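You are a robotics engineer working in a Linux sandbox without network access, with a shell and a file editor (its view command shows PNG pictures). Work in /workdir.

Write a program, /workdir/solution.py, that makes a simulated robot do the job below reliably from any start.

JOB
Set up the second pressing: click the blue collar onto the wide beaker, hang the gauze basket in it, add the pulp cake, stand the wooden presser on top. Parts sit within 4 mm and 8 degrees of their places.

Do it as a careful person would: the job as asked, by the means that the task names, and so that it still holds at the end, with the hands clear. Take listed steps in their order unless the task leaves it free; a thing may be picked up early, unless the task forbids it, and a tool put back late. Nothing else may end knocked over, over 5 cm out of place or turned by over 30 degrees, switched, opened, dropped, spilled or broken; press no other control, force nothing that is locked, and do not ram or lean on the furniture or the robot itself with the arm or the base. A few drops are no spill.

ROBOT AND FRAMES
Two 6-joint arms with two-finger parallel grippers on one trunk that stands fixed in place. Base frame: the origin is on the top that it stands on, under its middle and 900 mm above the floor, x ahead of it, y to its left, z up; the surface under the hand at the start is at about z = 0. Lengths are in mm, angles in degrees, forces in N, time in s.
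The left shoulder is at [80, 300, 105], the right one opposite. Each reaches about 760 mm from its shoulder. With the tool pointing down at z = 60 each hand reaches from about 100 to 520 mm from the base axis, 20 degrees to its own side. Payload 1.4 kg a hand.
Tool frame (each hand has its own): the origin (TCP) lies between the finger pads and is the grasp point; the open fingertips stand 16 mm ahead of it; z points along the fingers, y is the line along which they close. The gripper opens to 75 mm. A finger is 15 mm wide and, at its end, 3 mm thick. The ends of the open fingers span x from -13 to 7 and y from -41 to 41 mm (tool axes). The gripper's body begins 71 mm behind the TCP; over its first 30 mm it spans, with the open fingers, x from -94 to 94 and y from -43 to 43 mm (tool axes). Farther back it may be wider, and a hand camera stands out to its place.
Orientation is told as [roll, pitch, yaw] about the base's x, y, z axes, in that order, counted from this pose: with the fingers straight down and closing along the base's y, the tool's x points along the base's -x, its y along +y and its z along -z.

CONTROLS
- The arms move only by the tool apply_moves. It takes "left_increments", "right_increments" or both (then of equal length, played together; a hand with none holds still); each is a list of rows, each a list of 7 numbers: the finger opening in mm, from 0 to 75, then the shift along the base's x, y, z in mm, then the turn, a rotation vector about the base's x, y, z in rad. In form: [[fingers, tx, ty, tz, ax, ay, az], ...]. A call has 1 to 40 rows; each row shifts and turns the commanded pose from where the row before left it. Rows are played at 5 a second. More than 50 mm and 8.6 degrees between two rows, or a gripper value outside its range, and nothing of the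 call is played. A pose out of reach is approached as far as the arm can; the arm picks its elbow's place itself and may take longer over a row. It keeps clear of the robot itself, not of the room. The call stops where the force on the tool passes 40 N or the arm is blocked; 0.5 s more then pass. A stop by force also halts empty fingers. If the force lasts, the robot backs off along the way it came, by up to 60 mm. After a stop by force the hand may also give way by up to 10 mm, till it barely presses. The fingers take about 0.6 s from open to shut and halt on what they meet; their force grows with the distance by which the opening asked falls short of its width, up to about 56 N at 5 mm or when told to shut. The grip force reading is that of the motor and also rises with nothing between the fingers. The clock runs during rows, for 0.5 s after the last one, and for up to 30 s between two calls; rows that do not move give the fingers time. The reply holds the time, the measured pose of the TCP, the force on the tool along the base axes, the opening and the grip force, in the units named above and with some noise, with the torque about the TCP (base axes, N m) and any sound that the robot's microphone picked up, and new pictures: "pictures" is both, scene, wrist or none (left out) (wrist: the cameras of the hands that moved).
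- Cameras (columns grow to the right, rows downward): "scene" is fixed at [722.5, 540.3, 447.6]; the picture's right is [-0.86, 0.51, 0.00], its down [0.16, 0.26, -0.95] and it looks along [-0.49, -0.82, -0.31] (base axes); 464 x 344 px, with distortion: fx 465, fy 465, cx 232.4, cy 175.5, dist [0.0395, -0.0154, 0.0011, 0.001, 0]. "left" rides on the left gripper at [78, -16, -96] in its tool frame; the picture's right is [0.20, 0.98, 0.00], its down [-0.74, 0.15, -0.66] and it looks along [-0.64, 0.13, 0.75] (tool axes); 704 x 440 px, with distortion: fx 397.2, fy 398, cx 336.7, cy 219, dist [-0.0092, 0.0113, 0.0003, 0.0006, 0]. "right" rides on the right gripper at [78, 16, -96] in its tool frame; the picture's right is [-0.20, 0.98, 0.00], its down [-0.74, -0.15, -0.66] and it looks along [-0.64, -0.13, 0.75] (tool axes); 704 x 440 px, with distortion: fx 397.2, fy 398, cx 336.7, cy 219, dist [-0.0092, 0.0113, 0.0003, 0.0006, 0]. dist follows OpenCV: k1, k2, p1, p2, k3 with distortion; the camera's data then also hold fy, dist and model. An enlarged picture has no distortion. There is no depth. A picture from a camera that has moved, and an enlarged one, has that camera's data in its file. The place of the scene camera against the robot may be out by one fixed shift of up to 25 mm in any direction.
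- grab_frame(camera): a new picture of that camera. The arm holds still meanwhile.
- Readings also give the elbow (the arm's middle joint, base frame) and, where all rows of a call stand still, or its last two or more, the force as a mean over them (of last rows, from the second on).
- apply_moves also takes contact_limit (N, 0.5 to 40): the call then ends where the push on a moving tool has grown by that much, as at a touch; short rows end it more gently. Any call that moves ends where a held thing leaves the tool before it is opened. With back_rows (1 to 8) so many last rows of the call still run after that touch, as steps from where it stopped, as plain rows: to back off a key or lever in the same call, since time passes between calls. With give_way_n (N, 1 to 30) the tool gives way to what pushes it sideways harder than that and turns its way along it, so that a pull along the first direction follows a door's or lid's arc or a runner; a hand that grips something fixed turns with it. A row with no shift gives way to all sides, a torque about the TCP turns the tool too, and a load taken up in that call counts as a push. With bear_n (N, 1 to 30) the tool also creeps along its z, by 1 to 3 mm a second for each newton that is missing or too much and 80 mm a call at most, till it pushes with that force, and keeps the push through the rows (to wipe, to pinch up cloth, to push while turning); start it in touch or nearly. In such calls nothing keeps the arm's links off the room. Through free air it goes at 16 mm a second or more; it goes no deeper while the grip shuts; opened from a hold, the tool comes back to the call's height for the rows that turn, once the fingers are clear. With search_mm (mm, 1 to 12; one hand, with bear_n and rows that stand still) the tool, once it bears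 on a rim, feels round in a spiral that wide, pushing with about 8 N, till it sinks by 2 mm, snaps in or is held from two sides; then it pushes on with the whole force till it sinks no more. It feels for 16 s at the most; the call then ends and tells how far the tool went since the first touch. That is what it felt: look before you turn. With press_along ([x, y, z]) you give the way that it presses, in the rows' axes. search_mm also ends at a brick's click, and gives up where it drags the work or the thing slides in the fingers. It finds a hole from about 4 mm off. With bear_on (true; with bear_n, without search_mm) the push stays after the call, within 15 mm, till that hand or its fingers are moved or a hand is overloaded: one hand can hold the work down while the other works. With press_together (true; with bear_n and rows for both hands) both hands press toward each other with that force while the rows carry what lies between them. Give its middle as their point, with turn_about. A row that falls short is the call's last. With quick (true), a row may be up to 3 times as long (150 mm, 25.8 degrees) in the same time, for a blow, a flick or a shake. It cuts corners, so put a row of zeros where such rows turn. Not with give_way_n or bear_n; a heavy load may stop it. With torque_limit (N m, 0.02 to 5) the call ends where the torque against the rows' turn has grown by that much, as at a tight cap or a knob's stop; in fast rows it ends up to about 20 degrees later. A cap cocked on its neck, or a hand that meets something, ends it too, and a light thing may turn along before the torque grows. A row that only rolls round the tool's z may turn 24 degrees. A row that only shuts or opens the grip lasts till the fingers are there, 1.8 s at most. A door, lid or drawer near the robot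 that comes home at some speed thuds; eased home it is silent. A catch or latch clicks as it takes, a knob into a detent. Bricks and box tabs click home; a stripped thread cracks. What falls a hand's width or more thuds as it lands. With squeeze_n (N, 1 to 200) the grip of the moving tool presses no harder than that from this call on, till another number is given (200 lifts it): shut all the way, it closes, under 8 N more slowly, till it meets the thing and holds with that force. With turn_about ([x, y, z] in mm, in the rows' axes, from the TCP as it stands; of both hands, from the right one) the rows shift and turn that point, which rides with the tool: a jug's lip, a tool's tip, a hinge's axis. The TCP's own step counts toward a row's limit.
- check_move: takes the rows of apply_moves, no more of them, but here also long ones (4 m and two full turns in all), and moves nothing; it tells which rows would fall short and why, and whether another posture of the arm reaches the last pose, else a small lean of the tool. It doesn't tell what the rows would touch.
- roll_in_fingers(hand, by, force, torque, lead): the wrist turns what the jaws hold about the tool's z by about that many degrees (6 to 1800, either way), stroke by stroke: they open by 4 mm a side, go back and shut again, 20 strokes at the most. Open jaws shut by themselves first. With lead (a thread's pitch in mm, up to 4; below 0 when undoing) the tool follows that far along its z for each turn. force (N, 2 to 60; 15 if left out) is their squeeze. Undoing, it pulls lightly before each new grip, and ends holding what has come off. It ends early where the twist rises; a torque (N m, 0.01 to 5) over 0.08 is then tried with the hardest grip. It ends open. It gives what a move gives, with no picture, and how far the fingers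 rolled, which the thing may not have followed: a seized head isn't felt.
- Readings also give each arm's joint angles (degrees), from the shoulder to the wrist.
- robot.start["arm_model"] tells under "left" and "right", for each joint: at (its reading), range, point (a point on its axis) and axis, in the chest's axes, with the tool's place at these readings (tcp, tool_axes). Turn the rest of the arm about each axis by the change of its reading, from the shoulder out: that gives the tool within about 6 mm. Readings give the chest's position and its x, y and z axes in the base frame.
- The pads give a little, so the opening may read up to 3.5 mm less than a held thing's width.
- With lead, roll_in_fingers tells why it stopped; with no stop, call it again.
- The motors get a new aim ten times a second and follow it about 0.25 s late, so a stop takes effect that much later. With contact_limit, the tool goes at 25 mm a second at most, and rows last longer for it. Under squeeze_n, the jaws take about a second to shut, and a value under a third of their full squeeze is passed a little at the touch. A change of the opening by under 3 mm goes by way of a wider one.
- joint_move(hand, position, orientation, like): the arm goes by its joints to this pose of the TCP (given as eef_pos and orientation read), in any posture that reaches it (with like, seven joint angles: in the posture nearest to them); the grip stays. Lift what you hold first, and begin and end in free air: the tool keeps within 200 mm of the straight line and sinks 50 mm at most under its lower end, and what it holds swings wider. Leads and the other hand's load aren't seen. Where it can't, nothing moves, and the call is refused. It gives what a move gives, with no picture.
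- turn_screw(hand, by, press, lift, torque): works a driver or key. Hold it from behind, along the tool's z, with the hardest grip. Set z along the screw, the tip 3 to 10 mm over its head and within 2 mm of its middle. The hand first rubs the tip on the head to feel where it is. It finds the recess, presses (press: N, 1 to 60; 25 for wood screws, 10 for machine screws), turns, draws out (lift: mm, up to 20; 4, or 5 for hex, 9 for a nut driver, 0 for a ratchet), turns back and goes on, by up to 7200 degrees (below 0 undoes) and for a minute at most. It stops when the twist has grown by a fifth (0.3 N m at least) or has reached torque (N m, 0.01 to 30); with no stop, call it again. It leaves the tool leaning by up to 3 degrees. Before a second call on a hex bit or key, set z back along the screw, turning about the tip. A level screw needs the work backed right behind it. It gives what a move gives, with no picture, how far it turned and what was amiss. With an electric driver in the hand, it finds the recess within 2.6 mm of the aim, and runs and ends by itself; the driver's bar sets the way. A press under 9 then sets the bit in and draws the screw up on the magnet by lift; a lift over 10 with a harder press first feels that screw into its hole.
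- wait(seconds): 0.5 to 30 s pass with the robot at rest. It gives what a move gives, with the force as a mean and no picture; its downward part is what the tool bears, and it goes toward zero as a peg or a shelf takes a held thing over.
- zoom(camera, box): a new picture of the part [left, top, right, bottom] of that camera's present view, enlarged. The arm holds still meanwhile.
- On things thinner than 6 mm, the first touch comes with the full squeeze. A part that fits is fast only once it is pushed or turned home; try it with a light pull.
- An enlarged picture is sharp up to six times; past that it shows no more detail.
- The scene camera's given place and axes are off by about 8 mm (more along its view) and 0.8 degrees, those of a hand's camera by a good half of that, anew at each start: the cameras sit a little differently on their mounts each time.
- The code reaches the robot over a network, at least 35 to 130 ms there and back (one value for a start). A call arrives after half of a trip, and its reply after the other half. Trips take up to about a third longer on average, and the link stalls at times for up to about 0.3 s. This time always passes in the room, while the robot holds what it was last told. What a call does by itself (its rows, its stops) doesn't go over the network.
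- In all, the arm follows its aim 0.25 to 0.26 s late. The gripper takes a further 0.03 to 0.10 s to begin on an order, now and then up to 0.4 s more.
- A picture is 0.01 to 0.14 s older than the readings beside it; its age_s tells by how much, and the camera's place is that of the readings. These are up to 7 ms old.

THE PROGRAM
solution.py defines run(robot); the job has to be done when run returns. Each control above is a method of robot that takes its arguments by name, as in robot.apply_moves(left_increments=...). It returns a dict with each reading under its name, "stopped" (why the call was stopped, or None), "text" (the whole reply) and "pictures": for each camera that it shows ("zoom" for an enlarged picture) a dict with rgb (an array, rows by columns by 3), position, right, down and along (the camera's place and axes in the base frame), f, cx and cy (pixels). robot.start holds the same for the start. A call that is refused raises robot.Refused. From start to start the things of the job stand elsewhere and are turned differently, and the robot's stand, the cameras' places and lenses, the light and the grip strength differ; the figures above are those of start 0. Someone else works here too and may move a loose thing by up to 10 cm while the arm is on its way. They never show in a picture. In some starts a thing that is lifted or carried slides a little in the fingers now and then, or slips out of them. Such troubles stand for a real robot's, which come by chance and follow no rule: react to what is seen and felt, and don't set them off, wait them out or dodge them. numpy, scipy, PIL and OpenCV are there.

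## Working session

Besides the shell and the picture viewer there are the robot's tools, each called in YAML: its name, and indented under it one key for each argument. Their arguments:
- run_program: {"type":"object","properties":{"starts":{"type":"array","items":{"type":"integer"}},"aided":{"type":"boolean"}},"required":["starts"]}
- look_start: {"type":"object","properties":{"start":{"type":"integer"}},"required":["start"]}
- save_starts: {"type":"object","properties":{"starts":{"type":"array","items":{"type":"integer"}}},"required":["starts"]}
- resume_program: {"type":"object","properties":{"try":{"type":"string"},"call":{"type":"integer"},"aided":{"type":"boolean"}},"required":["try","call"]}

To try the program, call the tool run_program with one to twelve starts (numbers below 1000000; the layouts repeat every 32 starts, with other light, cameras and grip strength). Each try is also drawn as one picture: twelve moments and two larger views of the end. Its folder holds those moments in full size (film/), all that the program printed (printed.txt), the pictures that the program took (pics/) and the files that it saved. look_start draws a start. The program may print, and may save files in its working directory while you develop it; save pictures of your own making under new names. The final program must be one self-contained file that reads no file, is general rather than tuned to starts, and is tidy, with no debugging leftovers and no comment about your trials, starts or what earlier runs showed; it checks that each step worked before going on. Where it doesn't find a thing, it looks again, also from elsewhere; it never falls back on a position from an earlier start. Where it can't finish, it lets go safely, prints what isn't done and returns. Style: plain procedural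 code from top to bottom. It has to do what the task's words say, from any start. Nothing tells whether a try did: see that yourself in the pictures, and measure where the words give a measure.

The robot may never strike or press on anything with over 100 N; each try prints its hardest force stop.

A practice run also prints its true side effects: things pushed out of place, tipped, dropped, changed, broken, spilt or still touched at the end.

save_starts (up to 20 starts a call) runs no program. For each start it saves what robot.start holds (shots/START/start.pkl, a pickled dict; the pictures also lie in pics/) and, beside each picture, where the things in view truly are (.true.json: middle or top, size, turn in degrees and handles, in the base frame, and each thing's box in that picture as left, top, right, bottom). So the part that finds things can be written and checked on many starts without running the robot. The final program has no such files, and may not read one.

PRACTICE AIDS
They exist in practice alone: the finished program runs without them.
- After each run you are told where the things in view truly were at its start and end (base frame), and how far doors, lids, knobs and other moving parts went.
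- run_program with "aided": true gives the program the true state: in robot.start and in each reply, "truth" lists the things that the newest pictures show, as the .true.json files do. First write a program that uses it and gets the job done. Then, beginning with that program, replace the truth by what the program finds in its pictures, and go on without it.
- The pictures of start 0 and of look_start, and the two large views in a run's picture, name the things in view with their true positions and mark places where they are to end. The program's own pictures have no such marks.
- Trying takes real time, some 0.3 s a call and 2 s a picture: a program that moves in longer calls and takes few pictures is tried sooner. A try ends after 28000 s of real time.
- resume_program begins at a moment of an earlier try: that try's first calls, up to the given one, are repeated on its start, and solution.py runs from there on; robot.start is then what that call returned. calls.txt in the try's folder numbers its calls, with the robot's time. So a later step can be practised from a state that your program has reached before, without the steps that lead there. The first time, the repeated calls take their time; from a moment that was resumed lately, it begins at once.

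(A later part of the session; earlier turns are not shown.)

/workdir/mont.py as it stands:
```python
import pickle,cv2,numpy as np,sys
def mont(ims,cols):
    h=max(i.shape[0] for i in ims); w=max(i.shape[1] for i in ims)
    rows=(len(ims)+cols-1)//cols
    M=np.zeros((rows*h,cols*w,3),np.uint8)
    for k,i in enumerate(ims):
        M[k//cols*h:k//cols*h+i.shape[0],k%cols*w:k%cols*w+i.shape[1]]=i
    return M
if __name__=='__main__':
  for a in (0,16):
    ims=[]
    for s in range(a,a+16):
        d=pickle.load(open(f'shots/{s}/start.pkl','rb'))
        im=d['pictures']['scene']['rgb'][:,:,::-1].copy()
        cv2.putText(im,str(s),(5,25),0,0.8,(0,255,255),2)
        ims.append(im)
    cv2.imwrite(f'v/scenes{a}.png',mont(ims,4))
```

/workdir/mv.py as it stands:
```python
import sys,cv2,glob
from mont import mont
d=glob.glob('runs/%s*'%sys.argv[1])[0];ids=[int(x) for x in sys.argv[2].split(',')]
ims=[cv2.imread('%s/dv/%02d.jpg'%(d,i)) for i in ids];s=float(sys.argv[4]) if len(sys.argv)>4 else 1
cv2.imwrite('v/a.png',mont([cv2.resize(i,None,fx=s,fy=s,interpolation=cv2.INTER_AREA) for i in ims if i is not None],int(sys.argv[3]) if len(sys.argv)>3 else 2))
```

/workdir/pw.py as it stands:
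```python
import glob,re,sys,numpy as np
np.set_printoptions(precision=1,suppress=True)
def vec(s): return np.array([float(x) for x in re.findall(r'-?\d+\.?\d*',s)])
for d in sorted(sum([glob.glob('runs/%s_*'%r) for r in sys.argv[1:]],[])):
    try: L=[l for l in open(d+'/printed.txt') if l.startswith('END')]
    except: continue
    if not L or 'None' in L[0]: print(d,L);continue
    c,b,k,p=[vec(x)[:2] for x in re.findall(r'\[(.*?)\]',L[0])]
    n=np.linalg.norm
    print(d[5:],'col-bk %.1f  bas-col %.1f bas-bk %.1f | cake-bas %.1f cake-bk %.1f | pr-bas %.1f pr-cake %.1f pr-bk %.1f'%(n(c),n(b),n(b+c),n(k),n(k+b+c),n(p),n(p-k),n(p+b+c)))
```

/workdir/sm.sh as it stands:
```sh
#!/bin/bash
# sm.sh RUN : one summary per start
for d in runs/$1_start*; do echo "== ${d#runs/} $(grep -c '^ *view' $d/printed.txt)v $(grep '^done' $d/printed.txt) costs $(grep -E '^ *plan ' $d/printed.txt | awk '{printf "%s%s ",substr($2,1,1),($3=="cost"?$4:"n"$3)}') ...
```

run_program:
  starts: [246,247,248,249,250,251,252,253]
  aided: true

```text
start 246: the program ran to its end; ended at 450 s after 260 calls; force stops 0; side effects: none; picture: runs/044_start246/film.png
truly, at the start (base frame, mm): wide steel beaker middle [180.0, 54.0, 40.0], turned -175.0 degrees; gauze basket middle [142.0, -109.0, 30.0], turned -177.0 degrees; pulp cake middle [324.0, 32.0, 15.0], turned -82.0 degrees; wooden presser middle [345.0, 145.0, 39.0], turned -90.0 degrees; blue collar middle [267.0, 318.0, 8.0], turned 4.0 degrees; strainer middle [447.0, 306.0, 76.0], turned -142.0 degrees; kitchen scale tare button middle [545.0, -264.0, 19.0], slid to -0.0 (shut 0.0, open 2.0); garlic bowl middle [220.0, -230.0, 12.0], turned -90.0 degrees; coconut pulp middle [514.0, 355.0, 67.0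]; mixer cord middle [497.0, -123.0, 18.0]; steel tumbler middle [344.0, -87.0, 53.0], turned -90.0 degrees; steel pot middle [513.0, 360.0, 50.0], turned -90.0 degrees; kitchen scale middle [600.0, -350.0, 9.0], turned 180.0 degrees; square bowl middle [341.0, 517.0, 32.0], turned -78.0 degrees; steel saucer middle [324.0, 32.0, 4.0], turned -82.0 degrees; square plate middle [296.0, 556.0, 8.0], turned -85.0 degrees
truly, at the end (base frame, mm): wide steel beaker middle [180.0, 54.0, 40.0], turned -176.0 degrees; gauze basket middle [148.0, 71.0, 75.0], turned 151.0 degrees; wooden presser middle [180.0, 54.0, 114.0], turned -120.0 degrees; blue collar middle [158.0, 30.0, 78.0], turned -133.0 degrees; mixer plug middle [260.0, -473.0, 210.0], turned -180.0 degrees; socket switch middle [182.0, -480.0, 209.0], turned to 8.0 degrees (shut -8.0, open 8.0); peeled garlic clove middle [230.0, -231.0, 8.0]; garlic bowl middle [220.0, -230.0, 12.0], turned -90.0 degrees; peeled garlic clove middle [210.0, -228.0, 8.0]; strainer middle [447.0, 306.0, 76.0], turned -142.0 degrees; steel tumbler middle [344.0, -87.0, 53.0], turned -90.0 degrees; coconut pulp middle [514.0, 355.0, 67.0]; steel pot middle [513.0, 360.0, 50.0], turned -90.0 degrees; square plate middle [296.0, 556.0, 8.0], turned -85.0 degrees; steel saucer middle [324.0, 32.0, 4.0], turned -82.0 degrees; kitchen scale tare button middle [545.0, -264.0, 19.0], slid to -0.0 (shut 0.0, open 2.0)
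truly, parts that move: kitchen scale tare button slides from 0 (shut) to 2 (open) mm: -0 at the start, -0 to -0 on the way, -0 at the end; socket switch turns from -8 (shut) to 8 (open) degrees: 8 at the start, 8 to 8 on the way, 8 at the end; top right counter unit drawer slides from 0 (shut) to 475 (open) mm: 0 at the start, 0 to 0 on the way, 0 at the end; mixer speed dial turns from 0 (shut) to 105 (open) degrees: -0 at the start, -0 to -0 on the way, -0 at the end; mixer reset button slides from 0 (shut) to 3 (open) mm: -0 at the start, -0 to -0 on the way, -0 at the end; mixer coupler turns from 0 (shut) to 360 (open) degrees: -0 at the start, -0 to -0 on the way, -0 at the end; second right counter unit drawer slides from 0 (shut) to 475 (open) mm: 0 at the start, 0 to 0 on the way, 0 at the end

start 247: the program ran to its end; ended at 353 s after 207 calls; force stops 0; side effects: none; picture: runs/044_start247/film.png
truly, at the start (base frame, mm): wide steel beaker middle [228.0, -85.0, 40.0], turned -90.0 degrees; gauze basket middle [190.0, -255.0, 30.0], turned -71.0 degrees; pulp cake middle [371.0, -170.0, 15.0], turned -100.0 degrees; wooden presser middle [345.0, -55.0, 39.0], turned -90.0 degrees; blue collar middle [210.0, 127.0, 8.0], turned -8.0 degrees; steel tumbler middle [344.0, -287.0, 53.0], turned -90.0 degrees; square bowl middle [341.0, 317.0, 32.0], turned -78.0 degrees; mixer cord middle [497.0, -323.0, 18.0]; square plate middle [296.0, 356.0, 8.0], turned -85.0 degrees; steel saucer middle [371.0, -170.0, 4.0], turned -100.0 degrees; strainer middle [447.0, 106.0, 76.0], turned -139.0 degrees; coconut pulp middle [511.0, 160.0, 67.0]; mixer speed dial middle [524.0, -156.0, 89.0], turned to -0.0 degrees (shut 0.0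, open 105.0); steel pot middle [513.0, 161.0, 50.0], turned -90.0 degrees; chilli paste bowl middle [235.0, 297.0, 18.0], turned -90.0 degrees; teaspoon middle [500.0, 465.0, 7.0], turned -6.0 degrees
truly, at the end (base frame, mm): wide steel beaker middle [228.0, -85.0, 40.0], turned -90.0 degrees; gauze basket middle [211.0, -117.0, 75.0], turned -118.0 degrees; wooden presser middle [228.0, -86.0, 114.0], turned -121.0 degrees; blue collar middle [223.0, -53.0, 78.0], turned 98.0 degrees; steel tumbler middle [344.0, -287.0, 53.0], turned -90.0 degrees; chilli paste bowl middle [235.0, 297.0, 18.0], turned -90.0 degrees; square bowl middle [341.0, 317.0, 32.0], turned -78.0 degrees; square plate middle [296.0, 356.0, 8.0], turned -85.0 degrees; peeled garlic clove middle [230.0, -431.0, 8.0]; garlic bowl middle [220.0, -430.0, 12.0], turned -90.0 degrees; peeled garlic clove middle [210.0, -428.0, 8.0]; steel saucer middle [371.0, -170.0, 4.0], turned -100.0 degrees; strainer middle [451.0, 109.0, 76.0], turned -141.0 degrees; mixer cord middle [497.0, -323.0, 18.0]; coconut pulp middle [496.0, 144.0, 74.0]; mixer speed dial middle [524.0, -156.0, 89.0], turned to -0.0 degrees (shut 0.0, open 105.0)
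truly, parts that move: mixer speed dial turns from 0 (shut) to 105 (open) degrees: -0 at the start, -0 to -0 on the way, -0 at the end; mixer reset button slides from 0 (shut) to 3 (open) mm: -0 at the start, -0 to -0 on the way, -0 at the end; kitchen scale tare button slides from 0 (shut) to 2 (open) mm: -0 at the start, -0 to -0 on the way, -0 at the end

start 248: the program ran to its end; ended at 440 s after 255 calls; force stops 0; side effects: none; picture: runs/044_start248/film.png
truly, at the start (base frame, mm): wide steel beaker middle [228.0, 65.0, 40.0], turned -90.0 degrees; gauze basket middle [218.0, -105.0, 30.0], turned -92.0 degrees; pulp cake middle [99.0, -29.0, 13.0], turned -163.0 degrees; wooden presser middle [345.0, 95.0, 39.0], turned -90.0 degrees; blue collar middle [255.0, 259.0, 8.0], turned 83.0 degrees; strainer middle [447.0, 257.0, 76.0], turned -139.0 degrees; coconut pulp middle [510.0, 311.0, 67.0]; steel pot middle [513.0, 311.0, 50.0], turned -90.0 degrees; kitchen scale tare button middle [545.0, -314.0, 19.0], slid to -0.0 (shut 0.0, open 2.0); steel tumbler middle [344.0, -137.0, 53.0], turned -90.0 degrees; mixer cord middle [497.0, -173.0, 18.0]; square bowl middle [341.0, 467.0, 32.0], turned -78.0 degrees; garlic bowl middle [220.0, -280.0, 12.0], turned -90.0 degrees; chilli paste bowl middle [235.0, 447.0, 18.0], turned -90.0 degrees; kitchen scale middle [600.0, -400.0, 9.0], turned 180.0 degrees; square plate middle [296.0, 506.0, 8.0], turned -85.0 degrees
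truly, at the end (base frame, mm): wide steel beaker middle [228.0, 65.0, 40.0], turned -90.0 degrees; gauze basket middle [229.0, 28.0, 75.0], turned -86.0 degrees; wooden presser middle [226.0, 65.0, 114.0], turned -105.0 degrees; blue collar middle [252.0, 42.0, 78.0], turned -43.0 degrees; garlic bowl middle [220.0, -280.0, 12.0], turned -90.0 degrees; strainer middle [447.0, 257.0, 76.0], turned -139.0 degrees; chilli paste bowl middle [235.0, 447.0, 18.0], turned -90.0 degrees; steel tumbler middle [344.0, -137.0, 53.0], turned -90.0 degrees; square bowl middle [341.0, 467.0, 32.0], turned -78.0 degrees; coconut pulp middle [510.0, 311.0, 67.0]; square plate middle [296.0, 506.0, 8.0], turned -85.0 degrees; steel pot middle [513.0, 311.0, 50.0], turned -90.0 degrees; mixer cord middle [497.0, -173.0, 18.0]; kitchen scale tare button middle [545.0, -314.0, 19.0], slid to -0.0 (shut 0.0, open 2.0); steel saucer middle [345.0, -25.0, 4.0], turned -90.0 degrees; mixer speed dial middle [524.0, -6.0, 89.0], turned to -0.0 degrees (shut 0.0, open 105.0)
truly, parts that move: kitchen scale tare button slides from 0 (shut) to 2 (open) mm: -0 at the start, -0 to -0 on the way, -0 at the end; mixer speed dial turns from 0 (shut) to 105 (open) degrees: -0 at the start, -0 to -0 on the way, -0 at the end; socket switch turns from -8 (shut) to 8 (open) degrees: 8 at the start, 8 to 8 on the way, 8 at the end; mixer coupler turns from 0 (shut) to 360 (open) degrees: -0 at the start, -0 to -0 on the way, -0 at the end; mixer reset button slides from 0 (shut) to 3 (open) mm: -0 at the start, -0 to -0 on the way, -0 at the end

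start 249: the program ran to its end; ended at 478 s after 279 calls; force stops 0; side effects: none; picture: runs/044_start249/film.png
truly, at the start (base frame, mm): wide steel beaker middle [228.0, 15.0, 40.0], turned -90.0 degrees; gauze basket middle [217.0, -168.0, 30.0], turned 110.0 degrees; pulp cake middle [392.0, -59.0, 15.0], turned -97.0 degrees; wooden presser middle [345.0, 45.0, 39.0], turned -90.0 degrees; blue collar middle [219.0, 193.0, 8.0], turned 1.0 degrees; strainer middle [447.0, 206.0, 76.0], turned -139.0 degrees; coconut pulp middle [511.0, 260.0, 67.0]; steel tumbler middle [344.0, -187.0, 53.0], turned -90.0 degrees; steel pot middle [513.0, 261.0, 50.0], turned -90.0 degrees; square bowl middle [341.0, 417.0, 32.0], turned -78.0 degrees; mixer cord middle [497.0, -223.0, 18.0]; kitchen scale tare button middle [545.0, -364.0, 19.0], slid to -0.0 (shut 0.0, open 2.0); square plate middle [296.0, 456.0, 8.0], turned -85.0 degrees; steel saucer middle [392.0, -59.0, 4.0], turned -97.0 degrees; kitchen scale middle [600.0, -450.0, 9.0], turned 180.0 degrees; mixer grinder middle [628.0, -102.0, 100.0], turned -132.0 degrees
truly, at the end (base frame, mm): wide steel beaker middle [228.0, 15.0, 40.0], turned -90.0 degrees; gauze basket middle [199.0, -7.0, 75.0], turned -143.0 degrees; pulp cake middle [228.0, 15.0, 62.0], turned 159.0 degrees; wooden presser middle [228.0, 15.0, 114.0], turned -135.0 degrees; blue collar middle [237.0, 47.0, 78.0], turned 74.0 degrees; garlic bowl middle [220.0, -330.0, 12.0], turned -90.0 degrees; steel tumbler middle [344.0, -187.0, 53.0], turned -90.0 degrees; mixer plug middle [260.0, -573.0, 210.0], turned -180.0 degrees; chilli paste bowl middle [235.0, 397.0, 18.0], turned -90.0 degrees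; strainer middle [447.0, 206.0, 76.0], turned -139.0 degrees; square plate middle [296.0, 456.0, 8.0], turned -85.0 degrees; coconut pulp middle [511.0, 260.0, 67.0]; steel pot middle [513.0, 261.0, 50.0], turned -90.0 degrees; mixer cord middle [497.0, -223.0, 18.0]; steel saucer middle [392.0, -59.0, 4.0], turned -97.0 degrees; kitchen scale tare button middle [545.0, -364.0, 19.0], slid to -0.0 (shut 0.0, open 2.0)
truly, parts that move: kitchen scale tare button slides from 0 (shut) to 2 (open) mm: -0 at the start, -0 to -0 on the way, -0 at the end; socket switch turns from -8 (shut) to 8 (open) degrees: 8 at the start, 8 to 8 on the way, 8 at the end; mixer coupler turns from 0 (shut) to 360 (open) degrees: -0 at the start, -0 to -0 on the way, -0 at the end; mixer reset button slides from 0 (shut) to 3 (open) mm: -0 at the start, -0 to -0 on the way, -0 at the end; mixer speed dial turns from 0 (shut) to 105 (open) degrees: -0 at the start, -0 to -0 on the way, -0 at the end

start 250: the program ran to its end; ended at 428 s after 257 calls; force stops 0; side effects: none; picture: runs/044_start250/film.png
truly, at the start (base frame, mm): wide steel beaker middle [178.0, 115.0, 40.0], turned -90.0 degrees; gauze basket middle [151.0, -45.0, 30.0], turned -93.0 degrees; pulp cake middle [303.0, 39.0, 15.0], turned -78.0 degrees; wooden presser middle [295.0, 145.0, 39.0], turned -90.0 degrees; blue collar middle [221.0, 297.0, 8.0], turned 88.0 degrees; strainer middle [397.0, 306.0, 76.0], turned -139.0 degrees; coconut pulp middle [461.0, 360.0, 67.0]; steel pot middle [463.0, 361.0, 50.0], turned -90.0 degrees; kitchen scale tare button middle [495.0, -264.0, 19.0], slid to -0.0 (shut 0.0, open 2.0); kitchen scale middle [550.0, -350.0, 9.0], turned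 180.0 degrees; mixer cord middle [447.0, -123.0, 18.0]; steel tumbler middle [294.0, -87.0, 53.0], turned -90.0 degrees; garlic bowl middle [170.0, -230.0, 12.0], turned -90.0 degrees; square bowl middle [291.0, 517.0, 32.0], turned -78.0 degrees; mixer plug middle [210.0, -473.0, 210.0], turned -180.0 degrees; mixer jar middle [667.0, 411.0, 108.0], turned 48.0 degrees
truly, at the end (base frame, mm): wide steel beaker middle [178.0, 115.0, 40.0], turned -90.0 degrees; gauze basket middle [165.0, 80.0, 75.0], turned -110.0 degrees; wooden presser middle [177.0, 116.0, 114.0], turned -105.0 degrees; blue collar middle [194.0, 86.0, 78.0], turned -61.0 degrees; mixer plug middle [210.0, -473.0, 210.0], turned -180.0 degrees; strainer middle [397.0, 306.0, 76.0], turned -139.0 degrees; garlic bowl middle [170.0, -230.0, 12.0], turned -90.0 degrees; coconut pulp middle [461.0, 360.0, 67.0]; steel tumbler middle [294.0, -87.0, 53.0], turned -90.0 degrees; steel pot middle [463.0, 361.0, 50.0], turned -90.0 degrees; chilli paste bowl middle [185.0, 497.0, 18.0], turned -90.0 degrees; square bowl middle [291.0, 517.0, 32.0], turned -78.0 degrees; kitchen scale tare button middle [495.0, -264.0, 19.0], slid to -0.0 (shut 0.0, open 2.0); square plate middle [246.0, 556.0, 8.0], turned -85.0 degrees; mixer cord middle [447.0, -123.0, 18.0]; steel saucer middle [303.0, 39.0, 4.0], turned -78.0 degrees
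truly, parts that move: kitchen scale tare button slides from 0 (shut) to 2 (open) mm: -0 at the start, -0 to -0 on the way, -0 at the end; mixer speed dial turns from 0 (shut) to 105 (open) degrees: -0 at the start, -0 to -0 on the way, -0 at the end; mixer coupler turns from 0 (shut) to 360 (open) degrees: -0 at the start, -0 to -0 on the way, -0 at the end; mixer reset button slides from 0 (shut) to 3 (open) mm: -0 at the start, -0 to -0 on the way, -0 at the end

start 251: the program ran to its end; ended at 344 s after 203 calls; force stops 0; side effects: none; picture: runs/044_start251/film.png
truly, at the start (base frame, mm): wide steel beaker middle [228.0, 15.0, 40.0], turned -90.0 degrees; gauze basket middle [217.0, -175.0, 30.0], turned -98.0 degrees; pulp cake middle [388.0, -56.0, 15.0], turned -92.0 degrees; wooden presser middle [345.0, 45.0, 39.0], turned -90.0 degrees; blue collar middle [264.0, 213.0, 8.0], turned -90.0 degrees; strainer middle [447.0, 206.0, 76.0], turned -140.0 degrees; coconut pulp middle [512.0, 259.0, 67.0]; steel tumbler middle [344.0, -187.0, 53.0], turned -90.0 degrees; steel pot middle [513.0, 261.0, 50.0], turned -90.0 degrees; mixer cord middle [497.0, -223.0, 18.0]; square bowl middle [341.0, 417.0, 32.0], turned -78.0 degrees; kitchen scale tare button middle [545.0, -364.0, 19.0], slid to -0.0 (shut 0.0, open 2.0); garlic bowl middle [220.0, -330.0, 12.0], turned -90.0 degrees; chilli paste bowl middle [235.0, 397.0, 18.0], turned -90.0 degrees; square plate middle [296.0, 456.0, 8.0], turned -85.0 degrees; steel saucer middle [388.0, -56.0, 4.0], turned -92.0 degrees
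truly, at the end (base frame, mm): wide steel beaker middle [228.0, 15.0, 40.0], turned -90.0 degrees; gauze basket middle [230.0, -22.0, 75.0], turned -86.0 degrees; pulp cake middle [227.0, 13.0, 62.0], turned -150.0 degrees; wooden presser middle [227.0, 15.0, 114.0], turned -135.0 degrees; blue collar middle [206.0, -10.0, 78.0], turned -131.0 degrees; chilli paste bowl middle [235.0, 397.0, 18.0], turned -90.0 degrees; peeled garlic clove middle [230.0, -331.0, 8.0]; garlic bowl middle [220.0, -330.0, 12.0], turned -90.0 degrees; peeled garlic clove middle [210.0, -328.0, 8.0]; steel tumbler middle [344.0, -187.0, 53.0], turned -90.0 degrees; square bowl middle [341.0, 417.0, 32.0], turned -78.0 degrees; strainer middle [447.0, 206.0, 76.0], turned -140.0 degrees; square plate middle [296.0, 456.0, 8.0], turned -85.0 degrees; coconut pulp middle [512.0, 259.0, 67.0]; steel pot middle [513.0, 261.0, 50.0], turned -90.0 degrees; mixer cord middle [497.0, -223.0, 18.0]
truly, parts that move: kitchen scale tare button slides from 0 (shut) to 2 (open) mm: -0 at the start, -0 to -0 on the way, -0 at the end; mixer reset button slides from 0 (shut) to 3 (open) mm: -0 at the start, -0 to -0 on the way, -0 at the end; mixer speed dial turns from 0 (shut) to 105 (open) degrees: -0 at the start, -0 to -0 on the way, -0 at the end; mixer coupler turns from 0 (shut) to 360 (open) degrees: -0 at the start, -0 to -0 on the way, -0 at the end

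start 252: the program ran to its end; ended at 460 s after 281 calls; force stops 0; side effects: none; picture: runs/044_start252/film.png
truly, at the start (base frame, mm): wide steel beaker middle [228.0, 115.0, 40.0], turned -90.0 degrees; gauze basket middle [152.0, -64.0, 30.0], turned 68.0 degrees; pulp cake middle [381.0, 33.0, 15.0], turned -79.0 degrees; wooden presser middle [345.0, 145.0, 39.0], turned -90.0 degrees; blue collar middle [254.0, 330.0, 8.0], turned -166.0 degrees; strainer middle [445.0, 308.0, 76.0], turned -141.0 degrees; coconut pulp middle [510.0, 360.0, 67.0]; steel pot middle [513.0, 361.0, 50.0], turned -90.0 degrees; kitchen scale tare button middle [545.0, -264.0, 19.0], slid to -0.0 (shut 0.0, open 2.0); garlic bowl middle [220.0, -230.0, 12.0], turned -90.0 degrees; mixer cord middle [497.0, -123.0, 18.0]; steel tumbler middle [344.0, -87.0, 53.0], turned -90.0 degrees; kitchen scale middle [600.0, -350.0, 9.0], turned 180.0 degrees; square bowl middle [341.0, 517.0, 32.0], turned -78.0 degrees; chilli paste bowl middle [235.0, 497.0, 18.0], turned -90.0 degrees; steel saucer middle [381.0, 33.0, 4.0], turned -79.0 degrees
truly, at the end (base frame, mm): wide steel beaker middle [228.0, 115.0, 40.0], turned -90.0 degrees; gauze basket middle [211.0, 148.0, 75.0], turned 119.0 degrees; wooden presser middle [228.0, 116.0, 114.0], turned -105.0 degrees; blue collar middle [195.0, 114.0, 78.0], turned -179.0 degrees; mixer plug middle [260.0, -473.0, 210.0], turned -180.0 degrees; socket switch middle [182.0, -480.0, 209.0], turned to 8.0 degrees (shut -8.0, open 8.0); garlic bowl middle [220.0, -230.0, 12.0], turned -90.0 degrees; strainer middle [445.0, 308.0, 76.0], turned -141.0 degrees; chilli paste bowl middle [235.0, 497.0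, 18.0], turned -90.0 degrees; steel tumbler middle [344.0, -87.0, 53.0], turned -90.0 degrees; square bowl middle [341.0, 517.0, 32.0], turned -78.0 degrees; coconut pulp middle [510.0, 360.0, 67.0]; steel pot middle [513.0, 361.0, 50.0], turned -90.0 degrees; square plate middle [296.0, 556.0, 8.0], turned -85.0 degrees; kitchen scale tare button middle [545.0, -264.0, 19.0], slid to -0.0 (shut 0.0, open 2.0); mixer cord middle [497.0, -123.0, 18.0]
truly, parts that move: kitchen scale tare button slides from 0 (shut) to 2 (open) mm: -0 at the start, -0 to -0 on the way, -0 at the end; mixer speed dial turns from 0 (shut) to 105 (open) degrees: -0 at the start, -0 to -0 on the way, -0 at the end; mixer reset button slides from 0 (shut) to 3 (open) mm: -0 at the start, -0 to -0 on the way, -0 at the end; mixer coupler turns from 0 (shut) to 360 (open) degrees: -0 at the start, -0 to -0 on the way, -0 at the end; socket switch turns from -8 (shut) to 8 (open) degrees: 8 at the start, 8 to 8 on the way, 8 at the end

start 253: the program ran to its end; ended at 413 s after 223 calls; force stops 0; side effects: none; picture: runs/044_start253/film.png
truly, at the start (base frame, mm): wide steel beaker middle [153.0, -55.0, 40.0], turned 102.0 degrees; gauze basket middle [222.0, -249.0, 30.0], turned -98.0 degrees; pulp cake middle [373.0, -160.0, 15.0], turned -89.0 degrees; wooden presser middle [345.0, -55.0, 39.0], turned -90.0 degrees; blue collar middle [166.0, 120.0, 8.0], turned -171.0 degrees; steel tumbler middle [344.0, -287.0, 53.0], turned -90.0 degrees; square bowl middle [341.0, 317.0, 32.0], turned -78.0 degrees; mixer cord middle [497.0, -323.0, 18.0]; square plate middle [296.0, 356.0, 8.0], turned -85.0 degrees; strainer middle [447.0, 106.0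, 76.0], turned -139.0 degrees; coconut pulp middle [511.0, 160.0, 67.0]; steel saucer middle [373.0, -160.0, 4.0], turned -89.0 degrees; mixer speed dial middle [524.0, -156.0, 89.0], turned to -0.0 degrees (shut 0.0, open 105.0); steel pot middle [513.0, 161.0, 50.0], turned -90.0 degrees; chilli paste bowl middle [235.0, 297.0, 18.0], turned -90.0 degrees; teaspoon middle [500.0, 465.0, 7.0], turned -6.0 degrees
truly, at the end (base frame, mm): wide steel beaker middle [153.0, -55.0, 40.0], turned 102.0 degrees; gauze basket middle [146.0, -90.0, 75.0], turned -100.0 degrees; pulp cake middle [155.0, -53.0, 62.0], turned -26.0 degrees; wooden presser middle [153.0, -53.0, 114.0], turned -120.0 degrees; blue collar middle [128.0, -76.0, 78.0], turned -141.0 degrees; steel tumbler middle [344.0, -287.0, 53.0], turned -90.0 degrees; chilli paste bowl middle [235.0, 297.0, 18.0], turned -90.0 degrees; square bowl middle [341.0, 317.0, 32.0], turned -78.0 degrees; square plate middle [296.0, 356.0, 8.0], turned -85.0 degrees; peeled garlic clove middle [230.0, -431.0, 8.0]; garlic bowl middle [220.0, -430.0, 12.0], turned -90.0 degrees; peeled garlic clove middle [210.0, -428.0, 8.0]; steel saucer middle [373.0, -160.0, 4.0], turned -89.0 degrees; strainer middle [447.0, 106.0, 76.0], turned -139.0 degrees; mixer cord middle [497.0, -323.0, 18.0]; mixer speed dial middle [524.0, -156.0, 89.0], turned to -0.0 degrees (shut 0.0, open 105.0)
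truly, parts that move: mixer speed dial turns from 0 (shut) to 105 (open) degrees: -0 at the start, -0 to -0 on the way, -0 at the end; mixer reset button slides from 0 (shut) to 3 (open) mm: -0 at the start, -0 to -0 on the way, -0 at the end; mixer coupler turns from 0 (shut) to 360 (open) degrees: -0 at the start, -0 to -0 on the way, -0 at the end; socket switch turns from -8 (shut) to 8 (open) degrees: 8 at the start, 8 to 8 on the way, 8 at the end
```

```bash
cd /workdir && ./sm.sh 044 && python3 pw.py 044
```

```text
== 044_start246 35v done 1005 cpu 68 MB 347 costs l21.9 l23.2 r2.5 r11.7 ln0.01 l12.3 
Trying the collar again: the collar isn't under the hand.
END collar [0.2 -0.2 0. ] t0; basket [-1.1 0. 0. ] t0; cake [2. -1.8 0. ] t0; presser [1. 0.2 0. ] t0;
== 044_start247 26v done 848 cpu 64 MB 346 costs l7.4 r17.5 r6.5 r7.4 
END collar [-0.5 -0.2 0. ] t0; basket [0.1 -0.5 0. ] t0; cake [0.3 -0.3 0. ] t0; presser [0.3 -0.3 0. ] t0;
== 044_start248 34v done 1000 cpu 70 MB 360 costs l18.3 l13.3 r3.0 r147.6 l13.8 
Trying the collar again: the collar isn't under the hand.
END collar [0.2 -0.8 0. ] t0; basket [-1.7 -0.8 0. ] t0; cake [0.5 0.6 0. ] t0; presser [-0.5 1.6 0. ] t0;
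== 044_start249 37v done 1054 cpu 71 MB 352 costs r16.4 r9.6 r8.8 r16.2 ln1.2 r14.8 
Trying the cake again: the cake isn't under the hand.
END collar [0. 0.8 0. ] t0; basket [-0.7 -1.4 0. ] t0; cake [0.6 0.6 0. ] t0; presser [0.6 0.6 0. ] t0;
== 044_start250 32v done 962 cpu 66 MB 343 costs l61.3 r6.9 l15.0 ln0.01 l12.3 
END collar [0.2 -0.6 0. ] t0; basket [-1.1 -1.1 0. ] t0; cake [2.9 -0.4 0. ] t0; presser [-0.1 2.6 0. ] t0;
== 044_start251 27v done 777 cpu 64 MB 360 costs l7.3 r3.4 r9.6 r14.6 
END collar [-0.7 -0.5 0. ] t0; basket [0.2 -1.1 0. ] t0; cake [-0.5 -0.4 0. ] t0; presser [-0.5 1.6 0. ] t0;
== 044_start252 36v done 1022 cpu 68 MB 358 costs l1.4 r8.4 l3.7 l8.2 ln0.0 ln0.0 l13.4 
Trying the basket again: the basket's handle points another way.
END collar [-0.5 -0.4 0. ] t0; basket [0.7 2.4 0. ] t0; cake [2.8 -2. 0. ] t0; presser [-0.2 -1. 0. ] t0;
== 044_start253 34v done 938 cpu 91 MB 445 costs l3.2 r2.7 r2.5 r12.2 
END collar [0.3 -0.5 0. ] t0; basket [-1.1 0.5 0. ] t0; cake [2.8 2. 0. ] t0; presser [0.8 2. 0. ] t0;
044_start246 col-bk 0.3  bas-col 1.1 bas-bk 0.9 | cake-bas 2.7 cake-bk 2.3 | pr-bas 1.0 pr-cake 2.2 pr-bk 0.1
044_start247 col-bk 0.5  bas-col 0.5 bas-bk 0.8 | cake-bas 0.4 cake-bk 1.0 | pr-bas 0.4 pr-cake 0.0 pr-bk 1.0
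044_start248 col-bk 0.8  bas-col 1.9 bas-bk 2.2 | cake-bas 0.8 cake-bk 1.4 | pr-bas 1.7 pr-cake 1.4 pr-bk 2.0
044_start249 col-bk 0.8  bas-col 1.6 bas-bk 0.9 | cake-bas 0.8 cake-bk 0.1 | pr-bas 0.8 pr-cake 0.0 pr-bk 0.1
044_start250 col-bk 0.6  bas-col 1.6 bas-bk 1.9 | cake-bas 2.9 cake-bk 2.9 | pr-bas 2.6 pr-cake 4.2 pr-bk 1.3
044_start251 col-bk 0.9  bas-col 1.1 bas-bk 1.7 | cake-bas 0.6 cake-bk 2.2 | pr-bas 1.7 pr-cake 2.0 pr-bk 1.0
044_start252 col-bk 0.6  bas-col 2.5 bas-bk 2.0 | cake-bas 3.4 cake-bk 3.0 | pr-bas 1.0 pr-cake 3.2 pr-bk 1.0
044_start253 col-bk 0.6  bas-col 1.2 bas-bk 0.8 | cake-bas 3.4 cake-bk 2.8 | pr-bas 2.2 pr-cake 2.0 pr-bk 2.0
```

```bash
cd /workdir && cat bump.py && python3 bump.py 044; for s in 246 250 252 253; do echo == $s; awk '/do_step cake/{f=1} f' runs/044_start$s/printed.txt | grep "SEAT\|LOWER\|LINE\|nudge\|do_step" | cut -c1-150; done
```

```text
"""things other than the job's parts that moved between views"""
import pickle,glob,sys,numpy as np
JOB={'blue collar','gauze basket','pulp cake','wooden presser','peeled garlic clove'}
for d in sorted(sum([glob.glob('runs/%s_*'%r) for r in sys.argv[1:]],[])):
    try: V=pickle.load(open(d+'/views.pkl','rb'))
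    except: continue
    last={}
    for v in V:
        for n,t in v['truth'].items():
            if n in JOB or 'centre' not in t: continue
            c=np.array(t['centre'])
            if n in last and np.linalg.norm(c-last[n])>2.5: print(d[5:],'view',v['id'],n,last[n],c)
            last[n]=c
044_start247 view 32 strainer [447. 106.  76.] [451. 109.  76.]
044_start247 view 32 coconut pulp [511. 160.  67.] [496. 144.  74.]
== 246
> do_step cake t 633
    LINE cake True err [-0.4 -0.9  1.6] pre [ 1.9 -0.9  3.1]
    LOWER cake True rel [-0.   0.2 36. ] est [-1.2  0.6 37.1]
    SEAT cake [-1.9  0.4 -0.8  0.  -0. ] true [1.  0.2 0. ] 0
    SEAT cake [-1.8  0.9  0.   0.  -0. ] true [1.  0.2 0. ] 0
    SEAT cake [-1.9  0.6  0.  -0.  -0. ] true [1.  0.2 0. ] 0
  > nudge t 773
    SEAT cake [ 1.1 -2.1  0.  -0.   0. ] true [ 2.  -1.8  0. ] 0
    SEAT cake [ 0.1 -1.2  0.  -0.   0. ] true [ 2.  -1.8  0. ] 0
> do_step presser t 867
    LINE presser True err [-0.4  1.5  2.8] pre [0.7 0.8 1.5]
    LOWER presser True rel [-0.   1.2  0. ] est [-0.4 -0.3  2. ]
    SEAT presser [-1.   0.3  2.7 -1.   0.8] true [1.  0.2 0. ] 0
== 250
> do_step cake t 579
    LINE cake True err [-0.5  1.   0.2] pre [ 0.2  3.1 -1.6]
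    LOWER cake True rel [-1.1  1.6 33. ] est [-0.9  1.  34.1]
    SEAT cake [-1.1  5.  -0.7  0.   0. ] true [-0.1  6.6  0. ] 0
    SEAT cake None true [-0.1  6.6  0. ] 0
    SEAT cake None true [-0.1  6.6  0. ] 0
  > nudge t 723
    SEAT cake [ 1.8 -1.2  0.8  0.   0. ] true [ 2.9 -0.4  0. ] 0
    SEAT cake [ 1.2 -0.1  0.  -0.  -0. ] true [ 2.9 -0.4  0. ] 0
> do_step presser t 822
    LINE presser True err [ 0.4 -1.1  2.2] pre [0.6 0.5 0.1]
    LOWER presser True rel [-0.1  2.6  0. ] est [-0.2 -0.7  1.9]
    SEAT presser [-0.6  1.6  1.4  0.3  0.3] true [-0.1  2.6  0. ] 0
    SEAT presser [-0.   1.5  2.2 -4.6 -0.2] true [-0.1  2.6  0. ] 0
== 252
> do_step cake t 572
    LINE cake True err [-0.7  0.9  0.4] pre [ 1.4  0.3 -1. ]
    LOWER cake True rel [ 0.3  1.3 29. ] est [-0.9  1.4 29.4]
    SEAT cake [ 5.2  5.3  0.   0.  -0. ] true [5.8 4.  0. ] 0
    SEAT cake [ 4.7  5.7 -0.9 -0.  -0. ] true [5.8 4.  0. ] 0
    SEAT cake [4.8 5.8 0.  0.  0. ] true [5.8 4.  0. ] 0
  > nudge t 711
    SEAT cake [ 2.9 -0.8  0.   0.   0. ] true [ 2.8 -2.   0. ] 0
    SEAT cake [ 1.9 -0.4  0.   0.   0. ] true [ 2.8 -2.   0. ] 0
    SEAT cake [ 1.9 -0.5  0.  -0.   0. ] true [ 2.8 -2.   0. ] 0
  > nudge t 813
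    SEAT cake [ 2.5 -0.6  0.8 -0.  -0. ] true [ 2.8 -2.   0. ] 0
    SEAT cake [ 1.8 -0.5  0.   0.   0. ] true [ 2.8 -2.   0. ] 0
    SEAT cake [ 1.8 -0.4  0.  -0.   0. ] true [ 2.8 -2.   0. ] 0
> do_step presser t 893
    LINE presser True err [-0.   1.9  2.9] pre [1.9 0.8 1.1]
    LOWER presser True rel [-0.2  0.   0. ] est [0.4 0.1 2.5]
    SEAT presser [-0.8  0.3  2.4  0.3  0.2] true [-0.2 -1.   0. ] 0
== 253
> do_step cake t 658
    LINE cake True err [ 0.5 -0.8  1.2] pre [ 1.2 -0.6  1.4]
    LOWER cake True rel [-0.2  1.  29. ] est [-1.   0.7 30. ]
    SEAT cake [ 1.4  0.5  0.7 -0.   0. ] true [1.8 2.  0. ] 0
    SEAT cake [ 1.   1.5 -1.   0.  -0. ] true [1.8 2.  0. ] 0
> do_step presser t 788
    LINE presser True err [ 0.2 -2.5  4.1] pre [ 1.4 -0.3  4.1]
    LOWER presser True rel [-0.2  3.  -1. ] est [0.3 0.9 3. ]
    SEAT presser [-0.1  2.3  3.1  0.5 -0.7] true [0.8 2.  0. ] 0
    SEAT presser [-1.   1.3  2.2  1.1 -0. ] true [0.8 2.  0. ] 0
```

```bash
cd /workdir && grep -v "^ *[HWT] \|^$\| fit " runs/044_start247/printed.txt | cut -c1-200 | head -48
```

```text
> survey t 0
errors [-0.1  0.6 -0.4  1.7 -0.8  1.8  0.  -0.1 -0.   0.5 -0.5 -2.5] [-0.2  0.6 -0.6  2.9 -2.1  0.8  0.2 -0.3  0.   0.5  0.5 -1.1]
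collar [176.2 132.2   0. ] -8 3 err [-1.6  0.7  0. ]
presser [341.  -53.6   0. ] 0 4 err [-4.   1.4  0. ]
basket [ 179.5 -222.7    0. ] -70 3 err [ 1.  -1.3  0. ]
beaker [227.  -84.8   0. ] 0 5 err [-1.   0.2  0. ]
cake [ 370.7 -168.6    0. ] 0 3 err [-0.3  1.4 -2. ]
clutter tumbler [73.2 19.8] -0; tumbler [ 346.1 -286.9] 0; tumbler [ 70.3 -18.9] 0; tumbler [ 345.1 -285.8] 0; tumbler [ 345.1 -287.7] 0;
> do_step collar t 243
  > plan_transfer collar t 287
  plan left cost 7.4 side 1.0 pitch 8.0 pick_yaw -135.0 put_yaw -30.0
  > pick t 291
    > sight beaker t 291
      view 10 call 28 tcp [210.5 -22.1 155.6] open 46.1 F [-0.8, 4.7, -2.5] 0.1 collar [177.8 131.5   0. ] t0
    > sight collar t 303
      view 11 call 30 tcp [236.1 190.8 152.9] open 46.1 F [0.5, -2.4, 2.2] 0.0 collar [177.8 131.5   0. ] t0
    view 12 call 33 tcp [214.5  97.2  46.9] open 46.1 F [-0.6, -0.4, 2.1] 0.0 collar [177.8 131.5   0. ] t0
  > put t 351
    MISS 42 [-0.1 -1.1  2.1 -1.8 -0.6  0.4] F [-2.0, 5.9, -4.2]
      view 13 call 44 tcp [252.7 -39.4 119.8] open 22.0 F [2.4, -5.2, 1.2] 36.4 collar [229.5 -85.2  98. ] t1
      view 14 call 46 tcp [249.8 -39.2 115.9] open 22.0 F [0.6, 0.4, 0.4] 36.0 collar [226.5 -85.2  94. ] t1
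    LINE collar True err [0.5 0.8 1. ] pre [-0.1  0.3  1.7]
      TEXT heard: snap
      relax [-0.3 -2.2 -9.6] F [2.0, 0.2, 1.4]
    LOWER collar True rel [-0.5 -0.2  0. ] est [-1.2  0.  -0.3]
    MISS 58 [-0.  -0.5  1.8 -1.6 -0.1  0.1] F [-3.5, 6.1, -2.1]
  > in_place collar t 405
      view 15 call 61 tcp [160.4 -64.  175.5] open 0.0 F [0.7, -5.2, 2.3] 10.8 collar [227.5 -85.2  70. ] t0
    SEAT collar [0.4 0.3 1.8 0.6 0.4] true [-0.5 -0.2  0. ] 0
> do_step basket t 410
  REBASE [-0.4 -1.3  4. ]
  > plan_transfer basket t 419
  plan right cost 17.5 side -1.0 pitch 8.0 pick_yaw 90.0 put_yaw 45.0
  > pick t 422
    > sight collar t 422
      view 16 call 65 tcp [ 246.9 -155.8  176.4] open 26.3 F [-0.2, 0.0, 2.1] 0.1 basket [ 178.4 -221.4    0. ] t0
    > sight basket t 430
      view 17 call 67 tcp [ 247.2 -305.2  149.5] open 26.3 F [1.0, 1.2, 1.2] 0.1 basket [ 178.4 -221.4    0. ] t0
    view 18 call 70 tcp [ 217.  -223.7   91.9] open 26.3 F [1.1, 2.0, 2.1] 0.1 basket [ 178.4 -221.4    0. ] t0
  > put t 472
      view 19 call 82 tcp [ 255.  -111.1  173.7] open 3.1 F [3.2, 2.8, 1.2] 27.2 basket [230.2 -83.  109. ] t0
      view 20 call 84 tcp [ 252.  -112.8  167.4] open 3.1 F [2.5, 2.1, 1.2] 27.4 basket [227.2 -86.  103. ] t1
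    LINE basket True err [ 1.  -0.  -1.7] pre [ 0.5  0.1 -0.7]
      relax [ 2.4 -3.5 -1.1] F [1.5, 2.7, 1.5]
    LOWER basket True rel [ 0.1 -0.5  0. ] est [ 0.8  0.1 -0.3]
  > in_place basket t 529
      view 21 call 103 tcp [233.8 -44.9 152.2] open 0.0 F [-3.9, -2.1, -2.7] 24.6 basket [227.7 -85.7  45. ] t0
    SEAT basket [-0.9 -0.6 -1.3  1.1  0. ] true [ 0.1 -0.5  0. ] 0
```

```bash
cd /workdir && grep -v "^ *[HWT] \|^$\| fit " runs/044_start247/printed.txt | cut -c1-200 | awk '/do_step presser/{f=1} f' | head -24; for d in runs/03[0-6]_* runs/040_* runs/042_* runs/044_*; do l=$(grep "^clutter" $d/printed.txt); [ -n "$l" ] && echo "${d#runs/} L$(( ${d##*start} % 32 )) pot=$(echo $l | grep -o pot | wc -l) tumb=$(echo $l | grep -o tumbler | wc -l)"; done | awk '{printf "%s; ",$0} END{print ""}'; python3 mv.py 044_start247 0,1,2,3,4,5,6,7,8 3 0.8
```

```text
> do_step presser t 661
  > plan_transfer presser t 670
  plan right cost 7.4 side 1.0 pitch 8.0 pick_yaw 75.0 put_yaw 45.0
  > pick t 672
    > sight basket t 672
      view 29 call 146 tcp [217.5 -69.9 150.5] open 52.2 F [0.9, -0.8, 1.6] 0.1 presser [345. -55.   0.] t0
    > sight presser t 679
      view 30 call 148 tcp [412.1 -99.8 155.9] open 52.2 F [-4.8, -2.2, -3.7] 0.0 presser [345. -55.   0.] t0
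    REBASE [-0.1 -0.5 -5.2]
    view 31 call 151 tcp [344.5 -52.7 108.9] open 52.2 F [3.9, 3.1, 1.8] 0.0 presser [345. -55.   0.] t0
  > put t 770
      view 32 call 164 tcp [230.5 -82.9 177.7] open 28.4 F [0.1, -0.5, -2.1] 32.7 presser [228. -83. 123.] t1
      view 33 call 166 tcp [229.9 -84.9 169.5] open 28.4 F [-0.7, -0.4, -0.1] 32.5 presser [228. -86. 115.] t2
    LINE presser True err [ 0.2 -1.3  3. ] pre [-0.3 -2.   1.5]
      relax [ -2.1   0.3 -10. ] F [2.7, 2.5, 5.6]
    LOWER presser True rel [-0.7 -1.3  0. ] est [0.8 0.1 3. ]
  > in_place presser t 824
      view 34 call 182 tcp [243.5 -86.9 204.5] open 0.0 F [-3.8, -0.8, -2.9] 41.6 presser [228. -86.  75.] t0
    SEAT presser [ 0.7 -1.1  1.9  0.3  0. ] true [ 0.3 -0.3  0. ] 0
      view 35 call 184 tcp [273.7 -68.6 214.9] open 0.0 F [2.6, 1.3, 2.4] 41.8 presser [228. -86.  75.] t0
    SEAT presser [-0.1 -1.1  2.6  1.2  0.5] true [ 0.3 -0.3  0. ] 0
The second pressing is set up.
END collar [-0.5 -0.2  0. ] t0; basket [ 0.1 -0.5  0. ] t0; cake [ 0.3 -0.3  0. ] t0; presser [ 0.3 -0.3  0. ] t0;
done 848 cpu 64 MB 346
030_start149 L21 pot=4 tumb=7; 030_start164 L4 pot=1 tumb=3; 030_start172 L12 pot=1 tumb=4; 030_start175 L15 pot=3 tumb=3; 030_start182 L22 pot=3 tumb=2; 030_start186 L26 pot=2 tumb=4; 030_start188 L28 pot=1 tumb=4; 034_start193 L1 pot=3 tumb=3; 034_start197 L5 pot=3 tumb=2; 034_start198 L6 pot=2 tumb=4; 034_start199 L7 pot=2 tumb=3; 034_start200 L8 pot=3 tumb=3; 034_start202 L10 pot=2 tumb=3; 034_start206 L14 pot=3 tumb=3; 034_start218 L26 pot=1 tumb=5; 035_start198 L6 pot=3 tumb=3; 035_start209 L17 pot=2 tumb=2; 035_start212 L20 pot=3 tumb=3; 035_start215 L23 pot=1 tumb=5; 035_start217 L25 pot=2 tumb=3; 035_start219 L27 pot=3 tumb=3; 035_start221 L29 pot=1 tumb=4; 035_start223 L31 pot=1 tumb=6; 036_start224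 L0 pot=2 tumb=5; 036_start225 L1 pot=3 tumb=3; 036_start226 L2 pot=3 tumb=3; 036_start227 L3 pot=0 tumb=4; 036_start228 L4 pot=1 tumb=3; 036_start229 L5 pot=3 tumb=2; 036_start230 L6 pot=3 tumb=3; 036_start231 L7 pot=2 tumb=3; 040_start232 L8 pot=3 tumb=3; 040_start233 L9 pot=0 tumb=5; 040_start234 L10 pot=3 tumb=3; 040_start235 L11 pot=1 tumb=4; 040_start236 L12 pot=1 tumb=4; 040_start237 L13 pot=2 tumb=3; 042_start239 L15 pot=3 tumb=3; 044_start246 L22 pot=1 tumb=3; 044_start247 L23 pot=0 tumb=5; 044_start248 L24 pot=2 tumb=3; 044_start249 L25 pot=2 tumb=4; 044_start250 L26 pot=1 tumb=5; 044_start251 L27 pot=2 tumb=3; 044_start252 L28 pot=2 tumb=4; 044_start253 L29 pot=1 tumb=7; 
```

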